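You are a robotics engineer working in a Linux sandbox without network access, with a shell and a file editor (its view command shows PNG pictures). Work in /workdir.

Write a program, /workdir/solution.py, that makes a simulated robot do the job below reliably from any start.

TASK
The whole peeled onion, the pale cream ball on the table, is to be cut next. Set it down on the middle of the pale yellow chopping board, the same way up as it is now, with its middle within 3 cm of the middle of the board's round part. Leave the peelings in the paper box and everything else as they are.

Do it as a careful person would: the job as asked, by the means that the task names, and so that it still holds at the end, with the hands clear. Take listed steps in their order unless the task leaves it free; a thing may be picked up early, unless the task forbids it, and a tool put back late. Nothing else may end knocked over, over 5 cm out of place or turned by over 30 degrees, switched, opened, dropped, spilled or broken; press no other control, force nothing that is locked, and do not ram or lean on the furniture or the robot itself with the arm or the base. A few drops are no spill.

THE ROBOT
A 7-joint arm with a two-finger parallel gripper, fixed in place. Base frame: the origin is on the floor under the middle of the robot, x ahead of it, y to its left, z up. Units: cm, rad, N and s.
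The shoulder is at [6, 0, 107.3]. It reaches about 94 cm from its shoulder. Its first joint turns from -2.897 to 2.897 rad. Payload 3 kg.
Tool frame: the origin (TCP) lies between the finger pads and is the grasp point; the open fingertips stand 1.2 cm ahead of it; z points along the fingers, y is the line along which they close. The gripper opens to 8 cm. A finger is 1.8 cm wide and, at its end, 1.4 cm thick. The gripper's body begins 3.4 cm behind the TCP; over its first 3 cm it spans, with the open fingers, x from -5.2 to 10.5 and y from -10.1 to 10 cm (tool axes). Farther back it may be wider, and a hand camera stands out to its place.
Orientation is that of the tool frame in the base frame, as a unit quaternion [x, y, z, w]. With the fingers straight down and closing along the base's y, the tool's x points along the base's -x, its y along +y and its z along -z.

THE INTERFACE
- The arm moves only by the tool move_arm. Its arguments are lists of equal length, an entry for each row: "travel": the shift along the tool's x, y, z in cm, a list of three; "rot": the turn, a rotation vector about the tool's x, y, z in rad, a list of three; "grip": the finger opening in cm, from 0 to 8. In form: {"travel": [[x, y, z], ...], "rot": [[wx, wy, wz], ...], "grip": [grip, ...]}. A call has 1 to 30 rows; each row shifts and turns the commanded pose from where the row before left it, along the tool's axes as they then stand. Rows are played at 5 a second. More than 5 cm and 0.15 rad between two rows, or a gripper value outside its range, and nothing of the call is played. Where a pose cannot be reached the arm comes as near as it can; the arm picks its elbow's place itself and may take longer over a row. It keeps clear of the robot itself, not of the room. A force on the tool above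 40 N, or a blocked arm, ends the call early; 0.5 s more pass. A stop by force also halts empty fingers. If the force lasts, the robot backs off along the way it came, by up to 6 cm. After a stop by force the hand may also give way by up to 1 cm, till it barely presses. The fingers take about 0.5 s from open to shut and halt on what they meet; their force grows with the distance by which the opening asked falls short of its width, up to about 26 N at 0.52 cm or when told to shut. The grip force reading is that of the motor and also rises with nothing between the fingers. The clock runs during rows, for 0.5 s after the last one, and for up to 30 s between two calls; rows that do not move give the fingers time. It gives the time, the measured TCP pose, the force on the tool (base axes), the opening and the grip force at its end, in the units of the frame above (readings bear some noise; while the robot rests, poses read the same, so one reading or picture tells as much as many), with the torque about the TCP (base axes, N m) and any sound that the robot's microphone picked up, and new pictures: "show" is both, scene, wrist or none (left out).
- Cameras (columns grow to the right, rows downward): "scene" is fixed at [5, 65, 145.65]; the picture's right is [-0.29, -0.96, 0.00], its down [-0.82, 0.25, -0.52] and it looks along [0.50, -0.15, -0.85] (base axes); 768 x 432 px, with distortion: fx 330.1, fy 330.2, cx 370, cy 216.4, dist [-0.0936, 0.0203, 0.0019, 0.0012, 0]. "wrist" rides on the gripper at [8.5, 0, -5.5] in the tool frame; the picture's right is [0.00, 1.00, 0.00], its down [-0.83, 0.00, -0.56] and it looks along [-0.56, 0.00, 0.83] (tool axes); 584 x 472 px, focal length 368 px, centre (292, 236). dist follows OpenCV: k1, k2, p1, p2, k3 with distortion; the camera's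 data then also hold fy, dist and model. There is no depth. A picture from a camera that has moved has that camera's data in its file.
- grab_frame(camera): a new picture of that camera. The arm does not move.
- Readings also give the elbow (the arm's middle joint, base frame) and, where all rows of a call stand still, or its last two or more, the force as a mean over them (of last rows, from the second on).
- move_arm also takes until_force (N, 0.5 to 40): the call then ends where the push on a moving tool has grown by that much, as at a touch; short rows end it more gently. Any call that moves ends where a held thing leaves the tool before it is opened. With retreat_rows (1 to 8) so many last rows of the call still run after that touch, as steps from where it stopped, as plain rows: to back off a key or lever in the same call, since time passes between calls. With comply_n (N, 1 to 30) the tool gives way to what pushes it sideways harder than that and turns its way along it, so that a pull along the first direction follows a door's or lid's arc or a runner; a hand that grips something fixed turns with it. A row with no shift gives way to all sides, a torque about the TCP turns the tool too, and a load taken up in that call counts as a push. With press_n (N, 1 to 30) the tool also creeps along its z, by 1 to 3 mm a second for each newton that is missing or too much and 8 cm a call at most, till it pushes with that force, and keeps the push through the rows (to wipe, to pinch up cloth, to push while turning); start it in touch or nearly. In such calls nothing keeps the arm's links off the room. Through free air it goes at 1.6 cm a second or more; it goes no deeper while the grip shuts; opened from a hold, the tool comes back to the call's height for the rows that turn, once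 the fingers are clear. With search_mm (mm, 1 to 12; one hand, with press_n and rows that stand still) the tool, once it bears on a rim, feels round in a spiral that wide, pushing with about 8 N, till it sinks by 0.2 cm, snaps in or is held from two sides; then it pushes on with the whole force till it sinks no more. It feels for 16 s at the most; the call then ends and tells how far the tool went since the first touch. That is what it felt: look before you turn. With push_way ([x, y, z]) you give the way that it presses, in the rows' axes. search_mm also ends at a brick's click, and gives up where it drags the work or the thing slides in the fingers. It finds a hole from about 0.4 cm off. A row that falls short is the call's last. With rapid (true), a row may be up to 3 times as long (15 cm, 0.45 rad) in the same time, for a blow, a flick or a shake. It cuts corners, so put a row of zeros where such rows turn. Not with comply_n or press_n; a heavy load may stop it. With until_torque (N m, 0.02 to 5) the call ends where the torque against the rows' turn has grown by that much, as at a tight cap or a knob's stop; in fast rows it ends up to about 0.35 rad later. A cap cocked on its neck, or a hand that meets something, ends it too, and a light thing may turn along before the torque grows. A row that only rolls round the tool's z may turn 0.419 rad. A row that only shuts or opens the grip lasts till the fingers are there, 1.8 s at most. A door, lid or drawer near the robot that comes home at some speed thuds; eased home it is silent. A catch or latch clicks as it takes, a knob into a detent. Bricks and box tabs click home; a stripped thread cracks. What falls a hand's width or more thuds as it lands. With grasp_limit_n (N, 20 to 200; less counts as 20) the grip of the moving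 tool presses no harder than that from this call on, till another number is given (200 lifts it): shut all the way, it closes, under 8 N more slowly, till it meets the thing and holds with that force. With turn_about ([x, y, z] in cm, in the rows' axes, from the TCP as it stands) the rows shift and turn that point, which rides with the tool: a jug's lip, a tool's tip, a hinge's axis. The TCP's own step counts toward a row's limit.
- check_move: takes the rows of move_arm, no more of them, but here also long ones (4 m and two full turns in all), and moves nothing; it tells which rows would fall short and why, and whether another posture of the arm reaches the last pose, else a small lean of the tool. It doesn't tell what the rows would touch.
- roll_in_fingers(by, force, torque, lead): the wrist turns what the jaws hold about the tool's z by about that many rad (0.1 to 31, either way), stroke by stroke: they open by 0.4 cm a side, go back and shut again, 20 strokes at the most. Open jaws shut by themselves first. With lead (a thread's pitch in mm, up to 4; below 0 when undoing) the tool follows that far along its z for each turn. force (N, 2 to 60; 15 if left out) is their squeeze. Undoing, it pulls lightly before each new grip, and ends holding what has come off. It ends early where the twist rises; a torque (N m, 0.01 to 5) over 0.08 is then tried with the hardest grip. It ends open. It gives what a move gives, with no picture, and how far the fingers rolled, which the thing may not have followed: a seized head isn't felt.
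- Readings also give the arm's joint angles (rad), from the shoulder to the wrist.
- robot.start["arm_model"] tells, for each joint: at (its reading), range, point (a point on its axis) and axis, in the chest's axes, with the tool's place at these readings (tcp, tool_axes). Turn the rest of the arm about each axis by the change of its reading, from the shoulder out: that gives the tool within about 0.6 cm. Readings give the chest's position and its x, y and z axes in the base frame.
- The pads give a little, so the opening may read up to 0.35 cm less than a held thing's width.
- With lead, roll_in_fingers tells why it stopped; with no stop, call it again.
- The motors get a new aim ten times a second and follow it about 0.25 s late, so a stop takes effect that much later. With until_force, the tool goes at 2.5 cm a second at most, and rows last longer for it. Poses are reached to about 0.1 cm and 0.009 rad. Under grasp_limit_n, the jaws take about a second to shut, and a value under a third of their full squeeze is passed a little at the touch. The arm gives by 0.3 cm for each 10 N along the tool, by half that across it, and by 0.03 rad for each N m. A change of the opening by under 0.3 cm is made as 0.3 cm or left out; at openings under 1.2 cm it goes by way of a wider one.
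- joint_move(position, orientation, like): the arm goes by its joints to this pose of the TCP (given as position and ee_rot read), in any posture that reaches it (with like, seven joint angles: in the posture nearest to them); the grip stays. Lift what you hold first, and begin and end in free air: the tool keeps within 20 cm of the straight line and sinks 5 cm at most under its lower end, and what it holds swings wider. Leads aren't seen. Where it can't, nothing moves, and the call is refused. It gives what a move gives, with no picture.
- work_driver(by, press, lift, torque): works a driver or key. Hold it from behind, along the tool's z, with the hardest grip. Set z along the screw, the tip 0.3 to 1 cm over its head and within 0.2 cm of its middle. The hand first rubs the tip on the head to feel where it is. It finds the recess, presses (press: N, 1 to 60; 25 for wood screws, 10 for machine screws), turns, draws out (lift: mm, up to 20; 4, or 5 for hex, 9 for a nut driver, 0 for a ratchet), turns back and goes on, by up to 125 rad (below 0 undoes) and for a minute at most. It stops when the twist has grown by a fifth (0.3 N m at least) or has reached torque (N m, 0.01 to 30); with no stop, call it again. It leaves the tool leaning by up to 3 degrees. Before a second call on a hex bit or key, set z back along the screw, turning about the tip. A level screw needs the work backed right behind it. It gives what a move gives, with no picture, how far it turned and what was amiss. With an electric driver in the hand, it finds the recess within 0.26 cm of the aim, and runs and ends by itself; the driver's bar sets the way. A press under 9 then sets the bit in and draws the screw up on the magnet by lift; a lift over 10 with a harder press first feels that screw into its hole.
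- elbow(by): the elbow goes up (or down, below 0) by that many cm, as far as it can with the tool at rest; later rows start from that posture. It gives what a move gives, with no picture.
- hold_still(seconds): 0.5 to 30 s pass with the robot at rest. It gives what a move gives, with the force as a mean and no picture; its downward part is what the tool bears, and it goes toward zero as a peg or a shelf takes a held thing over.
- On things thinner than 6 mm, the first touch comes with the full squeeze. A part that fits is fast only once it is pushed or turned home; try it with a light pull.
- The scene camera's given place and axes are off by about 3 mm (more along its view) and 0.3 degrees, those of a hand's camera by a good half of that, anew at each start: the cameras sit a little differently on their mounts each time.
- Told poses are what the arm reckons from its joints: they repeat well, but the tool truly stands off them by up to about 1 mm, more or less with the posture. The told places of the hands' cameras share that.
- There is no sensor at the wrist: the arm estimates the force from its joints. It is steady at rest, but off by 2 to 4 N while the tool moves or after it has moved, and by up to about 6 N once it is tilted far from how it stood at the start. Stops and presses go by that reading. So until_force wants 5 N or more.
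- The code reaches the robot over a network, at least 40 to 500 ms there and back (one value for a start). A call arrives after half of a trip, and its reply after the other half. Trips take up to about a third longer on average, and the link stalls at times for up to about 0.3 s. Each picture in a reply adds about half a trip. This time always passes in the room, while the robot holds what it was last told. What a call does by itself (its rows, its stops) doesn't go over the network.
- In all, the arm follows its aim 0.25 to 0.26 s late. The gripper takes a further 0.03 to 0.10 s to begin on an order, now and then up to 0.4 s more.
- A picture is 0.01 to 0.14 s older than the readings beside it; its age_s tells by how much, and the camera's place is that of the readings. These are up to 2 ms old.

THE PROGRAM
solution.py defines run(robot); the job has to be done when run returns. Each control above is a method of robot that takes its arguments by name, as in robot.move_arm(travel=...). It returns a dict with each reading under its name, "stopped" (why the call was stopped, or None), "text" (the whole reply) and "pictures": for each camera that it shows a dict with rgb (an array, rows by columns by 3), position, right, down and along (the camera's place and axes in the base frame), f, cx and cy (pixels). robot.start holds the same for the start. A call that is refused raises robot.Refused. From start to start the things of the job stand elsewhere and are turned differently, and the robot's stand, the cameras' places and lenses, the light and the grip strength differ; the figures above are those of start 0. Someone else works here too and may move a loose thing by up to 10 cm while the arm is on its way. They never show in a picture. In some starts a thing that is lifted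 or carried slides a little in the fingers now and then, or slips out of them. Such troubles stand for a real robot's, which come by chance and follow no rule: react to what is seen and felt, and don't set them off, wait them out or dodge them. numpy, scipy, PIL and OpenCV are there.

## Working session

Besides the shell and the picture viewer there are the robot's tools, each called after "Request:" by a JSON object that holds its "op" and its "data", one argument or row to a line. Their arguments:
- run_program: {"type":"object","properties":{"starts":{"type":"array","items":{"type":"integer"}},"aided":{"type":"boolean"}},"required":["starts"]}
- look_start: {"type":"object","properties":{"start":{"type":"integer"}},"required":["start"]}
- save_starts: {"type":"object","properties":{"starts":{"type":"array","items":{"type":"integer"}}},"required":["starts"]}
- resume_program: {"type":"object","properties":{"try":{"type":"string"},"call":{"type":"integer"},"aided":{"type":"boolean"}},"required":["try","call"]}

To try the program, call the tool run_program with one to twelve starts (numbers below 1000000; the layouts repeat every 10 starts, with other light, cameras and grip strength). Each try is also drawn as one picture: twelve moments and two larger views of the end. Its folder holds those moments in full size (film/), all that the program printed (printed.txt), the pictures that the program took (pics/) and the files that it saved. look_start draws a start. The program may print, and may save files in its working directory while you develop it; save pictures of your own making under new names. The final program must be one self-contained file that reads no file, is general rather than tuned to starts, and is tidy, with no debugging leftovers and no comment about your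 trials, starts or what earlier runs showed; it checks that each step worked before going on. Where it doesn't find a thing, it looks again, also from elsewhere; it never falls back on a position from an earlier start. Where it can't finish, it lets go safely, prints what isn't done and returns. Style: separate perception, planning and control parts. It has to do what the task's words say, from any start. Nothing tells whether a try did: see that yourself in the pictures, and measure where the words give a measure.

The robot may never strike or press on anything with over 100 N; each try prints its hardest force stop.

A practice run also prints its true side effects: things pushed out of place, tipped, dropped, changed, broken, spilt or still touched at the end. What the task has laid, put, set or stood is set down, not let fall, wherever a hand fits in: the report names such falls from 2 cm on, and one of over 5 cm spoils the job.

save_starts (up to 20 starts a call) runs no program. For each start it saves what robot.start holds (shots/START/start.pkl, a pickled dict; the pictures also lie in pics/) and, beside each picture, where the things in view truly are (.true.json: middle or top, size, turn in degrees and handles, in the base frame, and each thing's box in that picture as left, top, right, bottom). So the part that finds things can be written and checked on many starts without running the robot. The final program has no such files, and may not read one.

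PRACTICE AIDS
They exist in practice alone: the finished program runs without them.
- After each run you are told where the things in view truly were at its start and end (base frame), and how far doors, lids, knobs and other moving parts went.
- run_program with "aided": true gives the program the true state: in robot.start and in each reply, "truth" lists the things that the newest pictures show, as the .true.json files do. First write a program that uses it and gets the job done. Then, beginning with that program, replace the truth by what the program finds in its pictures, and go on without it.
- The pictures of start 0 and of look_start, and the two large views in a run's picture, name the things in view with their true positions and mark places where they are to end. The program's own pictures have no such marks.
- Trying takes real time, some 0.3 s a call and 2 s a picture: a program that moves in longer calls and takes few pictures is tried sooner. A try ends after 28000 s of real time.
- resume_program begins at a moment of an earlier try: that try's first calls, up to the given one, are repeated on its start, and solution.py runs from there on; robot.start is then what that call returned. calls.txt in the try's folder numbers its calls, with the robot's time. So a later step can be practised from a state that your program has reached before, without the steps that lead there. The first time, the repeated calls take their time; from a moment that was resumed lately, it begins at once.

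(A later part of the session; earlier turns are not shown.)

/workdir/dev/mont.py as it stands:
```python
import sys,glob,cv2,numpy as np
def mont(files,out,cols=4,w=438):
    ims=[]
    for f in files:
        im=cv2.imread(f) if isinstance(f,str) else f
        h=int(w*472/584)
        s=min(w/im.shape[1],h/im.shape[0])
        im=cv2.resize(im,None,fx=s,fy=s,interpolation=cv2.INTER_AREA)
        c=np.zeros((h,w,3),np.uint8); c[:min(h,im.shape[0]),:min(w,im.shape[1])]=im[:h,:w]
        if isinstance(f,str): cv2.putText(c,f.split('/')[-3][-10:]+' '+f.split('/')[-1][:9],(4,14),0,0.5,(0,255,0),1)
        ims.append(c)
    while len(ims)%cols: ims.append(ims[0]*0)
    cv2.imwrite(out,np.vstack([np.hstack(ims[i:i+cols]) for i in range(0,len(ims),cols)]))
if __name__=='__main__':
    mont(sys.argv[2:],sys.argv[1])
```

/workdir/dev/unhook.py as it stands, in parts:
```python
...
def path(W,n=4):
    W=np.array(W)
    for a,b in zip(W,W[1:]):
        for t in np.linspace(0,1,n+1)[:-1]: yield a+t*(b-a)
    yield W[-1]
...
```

Request:
{"op": "run_program", "data": {
  "starts": [156370,267481,378592,489603,590714,601825,712936,823047,934158,145269,256373,367488]
}}

```text
start 156370: the program ran to its end; ended at 66 s after 52 calls; force stops 0; side effects: none; picture: runs/031_start156370/film.png
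truly, at the start (base frame, cm): peeled onion middle [37.9, 55.2, 74.9], turned 151.0 degrees; bamboo chopping board top [23.5, 70.0, 73.0], turned -135.0 degrees; bamboo chopping board middle [23.5, 68.5, 72.5], turned -109.0 degrees; curry plate middle [0.7, 79.2, 74.2], turned -135.0 degrees
truly, at the end (base frame, cm): peeled onion middle [23.9, 69.7, 75.9], turned 156.0 degrees; bamboo chopping board middle [23.5, 68.5, 72.5], turned -109.0 degrees; carrot peeling middle [27.7, 83.9, 74.3], turned -134.0 degrees; carrot peeling middle [28.9, 84.0, 74.6], turned -131.0 degrees; onion skin middle [32.3, 86.1, 75.1], turned -139.0 degrees; onion skin middle [29.8, 85.8, 74.4], turned -135.0 degrees; outer onion layer middle [26.9, 87.3, 75.1], turned -135.0 degrees; onion skin middle [25.3, 88.3, 73.7], turned -135.0 degrees; folded paper box middle [30.8, 89.4, 74.0], turned -146.0 degrees; onion end middle [36.1, 89.7, 72.6], turned -115.0 degrees; curry plate middle [0.7, 79.2, 74.2], turned -135.0 degrees; spoon middle [14.1, 95.5, 72.9], turned -130.0 degrees
Setback: the onion is no longer where it was.
The onion stands 0.1 cm from the board's middle.
Done.

start 267481: the program ran to its end; ended at 58 s after 41 calls; force stops 0; side effects: none; picture: runs/031_start267481/film.png
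truly, at the start (base frame, cm): peeled onion middle [35.9, 61.0, 74.9], turned -152.0 degrees; bamboo chopping board top [16.5, 70.0, 73.0], turned -135.0 degrees; bamboo chopping board middle [16.4, 68.5, 72.5], turned -109.0 degrees; curry plate middle [-6.4, 79.2, 74.2], turned -135.0 degrees; carrot peeling middle [20.7, 83.8, 74.3], turned -134.0 degrees; carrot peeling middle [21.8, 84.0, 74.6], turned -131.0 degrees
truly, at the end (base frame, cm): peeled onion middle [16.7, 69.5, 75.9], turned -152.0 degrees; bamboo chopping board top [16.5, 70.0, 73.0], turned -135.0 degrees; bamboo chopping board middle [16.4, 68.5, 72.5], turned -109.0 degrees; carrot peeling middle [20.7, 83.8, 74.3], turned -134.0 degrees; carrot peeling middle [21.8, 84.0, 74.6], turned -131.0 degrees; onion skin middle [25.3, 86.1, 75.1], turned -139.0 degrees; onion skin middle [22.8, 85.8, 74.4], turned -135.0 degrees; outer onion layer middle [19.8, 87.3, 75.1], turned -135.0 degrees; onion skin middle [18.3, 88.3, 73.7], turned -135.0 degrees; folded paper box middle [23.8, 89.4, 74.0], turned -146.0 degrees; onion end middle [29.0, 89.7, 72.6], turned -115.0 degrees; curry plate middle [-6.4, 79.2, 74.2], turned -135.0 degrees; spoon middle [7.1, 95.5, 72.9], turned -130.0 degrees; block of curry roux middle [50.2, 87.2, 73.3], turned -135.0 degrees; small black dish middle [43.5, 95.8, 73.0], turned -135.0 degrees; block of curry roux middle [52.5, 84.8, 73.3], turned -135.0 degrees
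truly, parts that move: dial turns from 0 (shut) to 355 (open) degrees: 0 at the start, 0 to 0 on the way, 0 at the end; upper handle of the garlic press turns from 0 (shut) to 125 (open) degrees: -0 at the start, -0 to -0 on the way, -0 at the end
The onion stands 0.2 cm from the board's middle.
Done.

start 378592: the program ran to its end; ended at 136 s after 73 calls; force stops 0; side effects: none; picture: runs/031_start378592/film.png
truly, at the start (base frame, cm): peeled onion middle [31.5, 53.5, 74.9], turned 37.0 degrees; bamboo chopping board top [23.5, 77.1, 73.0], turned -135.0 degrees
truly, at the end (base frame, cm): peeled onion middle [23.8, 76.8, 75.9], turned 44.0 degrees; bamboo chopping board middle [23.5, 75.6, 72.5], turned -109.0 degrees; carrot peeling middle [27.7, 90.9, 74.3], turned -134.0 degrees; carrot peeling middle [28.9, 91.1, 74.6], turned -131.0 degrees; onion skin middle [32.3, 93.2, 75.1], turned -139.0 degrees; onion skin middle [29.8, 92.9, 74.4], turned -135.0 degrees; outer onion layer middle [26.9, 94.3, 75.1], turned -135.0 degrees; onion skin middle [25.3, 95.4, 73.7], turned -135.0 degrees; folded paper box middle [30.8, 96.5, 74.0], turned -146.0 degrees; curry plate middle [0.7, 86.3, 74.2], turned -135.0 degrees; spoon middle [14.1, 102.5, 72.9], turned -130.0 degrees; upper handle of the garlic press middle [29.4, 116.5, 75.2], turned to -0.0 degrees (shut 0.0, open 125.0)
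truly, parts that move: upper handle of the garlic press turns from 0 (shut) to 125 (open) degrees: -0 at the start, -0 to -0 on the way, -0 at the end
Setback: the onion is no longer where it was.
Setback: the onion slipped in the fingers.
The onion stands 0.2 cm from the board's middle.
Done.

start 489603: the program ran to its end; ended at 51 s after 41 calls; force stops 0; side effects: none; picture: runs/031_start489603/film.png
truly, at the start (base frame, cm): peeled onion middle [5.6, 52.7, 74.9], turned -52.0 degrees; bamboo chopping board top [12.9, 73.5, 73.0], turned -135.0 degrees
truly, at the end (base frame, cm): peeled onion middle [13.2, 73.3, 75.9], turned -51.0 degrees; bamboo chopping board middle [12.9, 72.1, 72.5], turned -109.0 degrees; carrot peeling middle [17.1, 87.4, 74.3], turned -134.0 degrees; carrot peeling middle [18.3, 87.5, 74.6], turned -131.0 degrees; onion skin middle [21.8, 89.6, 75.1], turned -139.0 degrees; onion skin middle [19.2, 89.4, 74.4], turned -135.0 degrees; outer onion layer middle [16.3, 90.8, 75.1], turned -135.0 degrees; onion skin middle [14.7, 91.9, 73.7], turned -135.0 degrees; folded paper box middle [20.2, 92.9, 74.0], turned -146.0 degrees; onion end middle [25.5, 93.3, 72.6], turned -115.0 degrees; curry plate middle [-9.9, 82.7, 74.2], turned -135.0 degrees; spoon middle [3.5, 99.0, 72.9], turned -130.0 degrees
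The onion stands 0.1 cm from the board's middle.
Done.

start 590714: the program ran to its end; ended at 57 s after 43 calls; force stops 0; side effects: none; picture: runs/031_start590714/film.png
truly, at the start (base frame, cm): peeled onion middle [26.9, 49.0, 74.9], turned -160.0 degrees; bamboo chopping board top [20.0, 73.5, 73.0], turned -135.0 degrees
truly, at the end (base frame, cm): peeled onion middle [20.1, 73.1, 75.9], turned -160.0 degrees; bamboo chopping board middle [19.9, 72.1, 72.5], turned -109.0 degrees; carrot peeling middle [24.2, 87.4, 74.3], turned -134.0 degrees; carrot peeling middle [25.3, 87.5, 74.6], turned -131.0 degrees; onion skin middle [28.8, 89.6, 75.1], turned -139.0 degrees; onion skin middle [26.3, 89.4, 74.4], turned -135.0 degrees; outer onion layer middle [23.4, 90.8, 75.1], turned -135.0 degrees; onion skin middle [21.8, 91.9, 73.7], turned -135.0 degrees; folded paper box middle [27.3, 92.9, 74.0], turned -146.0 degrees; onion end middle [32.5, 93.3, 72.6], turned -115.0 degrees; curry plate middle [-2.8, 82.7, 74.2], turned -135.0 degrees; onion end middle [29.7, 97.7, 73.2], turned 65.0 degrees; spoon middle [10.6, 99.0, 72.9], turned -130.0 degrees; garlic skin middle [46.5, 92.1, 72.6], turned -125.0 degrees; garlic clove in its skin middle [47.5, 91.4, 72.7], turned -125.0 degrees; garlic skin middle [37.7, 102.0, 72.6], turned -55.0 degrees
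The onion stands 0.3 cm from the board's middle.
Done.

start 601825: the program ran to its end; ended at 71 s after 54 calls; force stops 0; side effects: none; picture: runs/031_start601825/film.png
truly, at the start (base frame, cm): peeled onion middle [19.3, 45.2, 74.9], turned -95.0 degrees; bamboo chopping board top [16.4, 70.0, 73.0], turned -135.0 degrees
truly, at the end (base frame, cm): peeled onion middle [16.8, 69.5, 75.9], turned -94.0 degrees; bamboo chopping board middle [16.4, 68.5, 72.5], turned -109.0 degrees; carrot peeling middle [20.7, 83.8, 74.3], turned -134.0 degrees; carrot peeling middle [21.8, 84.0, 74.6], turned -131.0 degrees; onion skin middle [25.3, 86.1, 75.1], turned -139.0 degrees; onion skin middle [22.8, 85.8, 74.4], turned -135.0 degrees; outer onion layer middle [19.8, 87.3, 75.1], turned -135.0 degrees; onion skin middle [18.3, 88.3, 73.7], turned -135.0 degrees; folded paper box middle [23.8, 89.4, 74.0], turned -146.0 degrees; onion end middle [29.0, 89.7, 72.6], turned -115.0 degrees; curry plate middle [-6.4, 79.2, 74.2], turned -135.0 degrees; spoon middle [7.1, 95.5, 72.9], turned -130.0 degrees; upper handle of the garlic press middle [22.4, 109.4, 75.2], turned to -0.0 degrees (shut 0.0, open 125.0)
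truly, parts that move: upper handle of the garlic press turns from 0 (shut) to 125 (open) degrees: -0 at the start, -0 to -0 on the way, -0 at the end
Setback: the onion is no longer where it was.
The onion stands 0.1 cm from the board's middle.
Done.

start 712936: the program ran to its end; ended at 66 s after 52 calls; force stops 0; side effects: none; picture: runs/031_start712936/film.png
truly, at the start (base frame, cm): peeled onion middle [17.5, 47.9, 74.9], turned 117.0 degrees; bamboo chopping board top [20.0, 73.5, 73.0], turned -135.0 degrees
truly, at the end (base frame, cm): peeled onion middle [20.0, 73.3, 75.9], turned 118.0 degrees; bamboo chopping board middle [20.0, 72.1, 72.5], turned -109.0 degrees; carrot peeling middle [24.2, 87.4, 74.3], turned -134.0 degrees; carrot peeling middle [25.3, 87.5, 74.6], turned -131.0 degrees; onion skin middle [28.8, 89.6, 75.1], turned -139.0 degrees; onion skin middle [26.3, 89.4, 74.4], turned -135.0 degrees; outer onion layer middle [23.4, 90.8, 75.1], turned -135.0 degrees; onion skin middle [21.8, 91.9, 73.7], turned -135.0 degrees; folded paper box middle [27.3, 92.9, 74.0], turned -146.0 degrees; onion end middle [32.6, 93.3, 72.6], turned -115.0 degrees; curry plate middle [-2.8, 82.7, 74.2], turned -135.0 degrees; onion end middle [29.7, 97.7, 73.2], turned 65.0 degrees; spoon middle [10.6, 99.0, 72.9], turned -130.0 degrees; garlic skin middle [46.5, 92.1, 72.6], turned -125.0 degrees; garlic clove in its skin middle [47.6, 91.4, 72.7], turned -125.0 degrees; garlic skin middle [37.7, 102.0, 72.6], turned -55.0 degrees
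Setback: the onion is no longer where it was.
The onion stands 0.4 cm from the board's middle.
Done.

start 823047: the program ran to its end; ended at 74 s after 54 calls; force stops 0; side effects: none; picture: runs/031_start823047/film.png
truly, at the start (base frame, cm): peeled onion middle [23.0, 46.4, 74.9], turned 106.0 degrees; bamboo chopping board top [20.0, 73.5, 73.0], turned -135.0 degrees
truly, at the end (base frame, cm): peeled onion middle [20.2, 73.1, 75.9], turned 106.0 degrees; bamboo chopping board top [20.0, 73.5, 73.0], turned -135.0 degrees; bamboo chopping board middle [19.9, 72.1, 72.5], turned -109.0 degrees; carrot peeling middle [24.2, 87.4, 74.3], turned -134.0 degrees; carrot peeling middle [25.3, 87.5, 74.6], turned -131.0 degrees; onion skin middle [28.8, 89.6, 75.1], turned -139.0 degrees; onion skin middle [26.3, 89.4, 74.4], turned -135.0 degrees; outer onion layer middle [23.4, 90.8, 75.1], turned -135.0 degrees; onion skin middle [21.8, 91.9, 73.7], turned -135.0 degrees; folded paper box middle [27.3, 92.9, 74.0], turned -146.0 degrees; onion end middle [32.5, 93.3, 72.6], turned -115.0 degrees; curry plate middle [-2.8, 82.7, 74.2], turned -135.0 degrees; onion end middle [29.7, 97.7, 73.2], turned 65.0 degrees; spoon middle [10.6, 99.0, 72.9], turned -130.0 degrees; garlic skin middle [46.5, 92.1, 72.6], turned -125.0 degrees; garlic skin middle [37.7, 102.0, 72.6], turned -55.0 degrees
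Setback: the onion is no longer where it was.
The onion stands 0.1 cm from the board's middle.
Done.

start 934158: the program ran to its end; ended at 87 s after 52 calls; force stops 0; side effects: none; picture: runs/031_start934158/film.png
truly, at the start (base frame, cm): peeled onion middle [31.0, 48.6, 74.9], turned 53.0 degrees; bamboo chopping board top [20.0, 66.5, 73.0], turned -135.0 degrees
truly, at the end (base frame, cm): peeled onion middle [20.8, 66.2, 75.9], turned 50.0 degrees; bamboo chopping board top [20.0, 66.5, 73.0], turned -135.0 degrees; bamboo chopping board middle [19.9, 65.0, 72.5], turned -109.0 degrees; carrot peeling middle [24.2, 80.3, 74.3], turned -134.0 degrees; carrot peeling middle [25.3, 80.5, 74.6], turned -131.0 degrees; onion skin middle [28.8, 82.6, 75.1], turned -139.0 degrees; onion skin middle [26.3, 82.3, 74.4], turned -135.0 degrees; outer onion layer middle [23.4, 83.7, 75.1], turned -135.0 degrees; onion skin middle [21.8, 84.8, 73.7], turned -135.0 degrees; folded paper box middle [27.3, 85.9, 74.0], turned -146.0 degrees; onion end middle [32.6, 86.2, 72.6], turned -115.0 degrees; curry plate middle [-2.8, 75.7, 74.2], turned -135.0 degrees; spoon middle [10.6, 91.9, 72.9], turned -130.0 degrees; garlic skin middle [37.7, 94.9, 72.6], turned -55.0 degrees; small black dish middle [47.0, 92.3, 73.0], turned -135.0 degrees
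Setback: the onion is no longer where it was.
The onion stands 0.6 cm from the board's middle.
Done.

start 145269: the program ran to its end; ended at 57 s after 43 calls; force stops 0; side effects: none; picture: runs/031_start145269/film.png
truly, at the start (base frame, cm): peeled onion middle [31.0, 61.2, 74.9], turned 94.0 degrees; bamboo chopping board top [20.0, 80.6, 73.0], turned -135.0 degrees
truly, at the end (base frame, cm): peeled onion middle [20.4, 80.1, 75.9], turned 94.0 degrees; bamboo chopping board middle [19.9, 79.2, 72.5], turned -109.0 degrees; carrot peeling middle [24.2, 94.5, 74.3], turned -134.0 degrees; carrot peeling middle [25.3, 94.6, 74.6], turned -131.0 degrees; onion skin middle [26.3, 96.4, 74.4], turned -135.0 degrees; onion skin middle [28.8, 96.7, 75.1], turned -139.0 degrees; outer onion layer middle [23.4, 97.9, 75.1], turned -135.0 degrees; onion skin middle [21.8, 98.9, 73.7], turned -135.0 degrees; folded paper box middle [27.3, 100.0, 74.0], turned -146.0 degrees; curry plate middle [-2.8, 89.8, 74.2], turned -135.0 degrees; spoon middle [10.6, 106.1, 72.9], turned -130.0 degrees; garlic skin middle [46.5, 99.1, 72.6], turned -125.0 degrees; garlic skin middle [37.7, 109.1, 72.6], turned -55.0 degrees; peeled garlic clove middle [46.6, 104.8, 72.9], turned -22.0 degrees; block of curry roux middle [53.7, 97.8, 73.3], turned -135.0 degrees; small black dish middle [47.0, 106.4, 73.0], turned -135.0 degrees
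The onion stands 0.1 cm from the board's middle.
Done.

start 256373: the program ran to its end; ended at 62 s after 42 calls; force stops 0; side effects: none; picture: runs/031_start256373/film.png
truly, at the start (base frame, cm): peeled onion middle [5.6, 52.7, 74.9], turned -51.0 degrees; bamboo chopping board top [12.9, 73.5, 73.0], turned -135.0 degrees
truly, at the end (base frame, cm): peeled onion middle [13.1, 73.0, 75.9], turned -51.0 degrees; bamboo chopping board middle [12.9, 72.1, 72.5], turned -109.0 degrees; carrot peeling middle [17.1, 87.4, 74.3], turned -134.0 degrees; carrot peeling middle [18.3, 87.5, 74.6], turned -131.0 degrees; onion skin middle [19.2, 89.4, 74.4], turned -135.0 degrees; onion skin middle [21.7, 89.6, 75.1], turned -139.0 degrees; outer onion layer middle [16.3, 90.8, 75.1], turned -135.0 degrees; onion skin middle [14.7, 91.9, 73.7], turned -135.0 degrees; folded paper box middle [20.2, 92.9, 74.0], turned -146.0 degrees; onion end middle [25.5, 93.3, 72.6], turned -115.0 degrees; curry plate middle [-9.9, 82.7, 74.2], turned -135.0 degrees; onion end middle [22.6, 97.7, 73.2], turned 65.0 degrees; spoon middle [3.5, 99.0, 72.9], turned -130.0 degrees; garlic skin middle [39.4, 92.1, 72.6], turned -125.0 degrees; garlic clove in its skin middle [40.5, 91.4, 72.7], turned -125.0 degrees; garlic skin middle [30.6, 102.0, 72.6], turned -55.0 degrees
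The onion stands 0.2 cm from the board's middle.
Done.

start 367488: the program ran to its end; ended at 68 s after 41 calls; force stops 0; side effects: none; picture: runs/031_start367488/film.png
truly, at the start (base frame, cm): peeled onion middle [31.0, 48.6, 74.9], turned 53.0 degrees; bamboo chopping board top [20.0, 66.5, 73.0], turned -135.0 degrees; bamboo chopping board middle [19.9, 65.0, 72.5], turned -109.0 degrees
truly, at the end (base frame, cm): peeled onion middle [20.0, 66.1, 75.9], turned 52.0 degrees; bamboo chopping board middle [19.9, 65.0, 72.5], turned -109.0 degrees; carrot peeling middle [24.2, 80.3, 74.3], turned -134.0 degrees; carrot peeling middle [25.3, 80.5, 74.6], turned -131.0 degrees; onion skin middle [26.3, 82.3, 74.4], turned -135.0 degrees; onion skin middle [28.8, 82.6, 75.1], turned -139.0 degrees; outer onion layer middle [23.4, 83.7, 75.1], turned -135.0 degrees; onion skin middle [21.8, 84.8, 73.7], turned -135.0 degrees; folded paper box middle [27.3, 85.9, 74.0], turned -146.0 degrees; onion end middle [32.6, 86.2, 72.6], turned -115.0 degrees; curry plate middle [-2.8, 75.7, 74.2], turned -135.0 degrees; spoon middle [10.6, 91.9, 72.9], turned -130.0 degrees
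The onion stands 0.2 cm from the board's middle.
Done.
```

```bash
cd /workdir; python3 - <<'E'
import sys,glob
sys.path.insert(0,'dev')
from mont import mont
ds=sorted(glob.glob('runs/03[01]_*'))
mont([sorted(glob.glob(d+'/pics/*wrist.png'))[-1] for d in ds],'dev/end031.png',6,300)
P=[open(d+'/printed.txt').read() for d in ds]
print(len(ds),'done',sum('Done.' in p for p in P),'slips',sum(p.count('slipped') for p in P),'in',sum('slipped' in p for p in P),'moved in',sum('onion is no longer' in p for p in P),'unconfirmed',sum('not confirmed' in p for p in P))
E
cmp solution.py runs/031_start367488/solution.py && echo same; cp solution.py dev/solution_031.py; grep -n "#" solution.py | cut -c1-130; grep -n "^import\|^from" solution.py
```

```text
24 done 24 slips 6 in 5 moved in 10 unconfirmed 0
same
18:# The robot.
23:MAST = np.array([-18.0, 17.0, 0.0])     # the post on the corner of its stand
25:# Rough sizes of the things; the pictures refine them.
27:ONION_FOOT = 3.0            # from its widest part down to the flat that it stands on
28:ONION_FACE = 2.85           # and up to its cut face
29:BOARD_RADIUS = 8.4          # of the round part
34:# ---------------------------------------------------------------- perception
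80:    support: float = 0.0        # least share of its outline that the pictures confirm
81:    face: np.ndarray = None     # the way that its cut face points, if that was seen
213:    crest &= jump > 0.7 * jumps(wide)           # glare on the table fades out softly
219:    outermost = 1 - 0.6 * flesh(outside)        # rather than the rim of the cut face
331:    seen: float                 # share of that disc which the picture shows as yellow
332:    rim: float                  # share of its surroundings which it shows as bare table
395:# ------------------------------------------------------------------ planning
397:WRIST_BEHIND = 20.7         # from the TCP back along the tool to the wrist
398:WRIST_ASIDE = 8.8           # and from the tool's axis in toward the arm
399:WRIST_REACH = 69.5          # from the shoulder, with the elbow still a little bent
400:MID_TURN = 0.8              # the heading, from straight outward, that centres the last joint
401:MOST_TURN = 2.6             # either way from there
402:MOST_LEAN = 0.35            # more would bring the gripper's body down to the table,
403:MOST_PITCH = 0.8            # unless the hand camera is on the high side
404:LOOK_PITCH = 0.3            # brings the spot right under the hand camera into its picture
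408:# Joint angles that lead from behind the mast: away from it, upright, round, and down in front.
599:# ------------------------------------------------------------------- control
707:# ----------------------------------------------------------------------- job
716:    slide: float = 0.0          # how far the onion has since moved toward the fingertips
736:        self.table = None           # height of the table top, once measured
738:        self.onion = None           # where it was last seen or held
741:        self.hold = None            # while the onion is firmly held
778:    # Looking.
910:    # Handling.
7:from copy import copy
8:from dataclasses import dataclass, replace
9:from itertools import chain
11:import cv2
12:import numpy as np
13:from scipy.optimize import least_squares
14:from scipy.spatial.transform import Rotation
```

View /workdir/dev/end031.png

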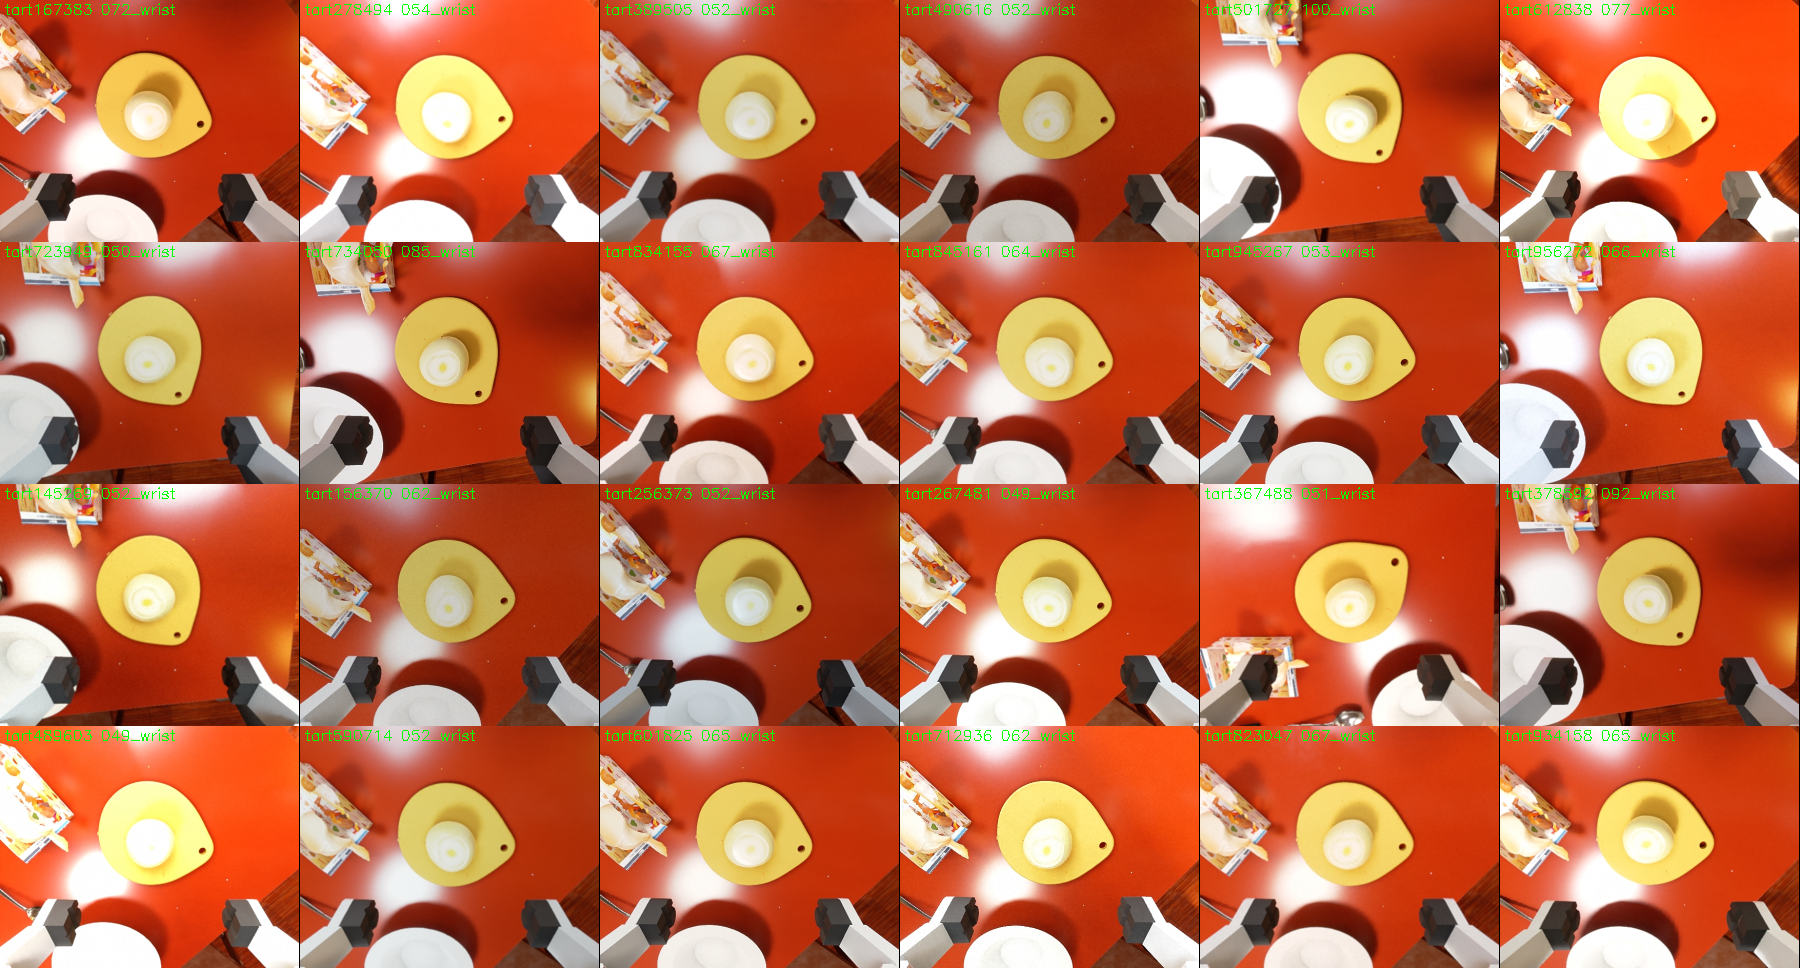

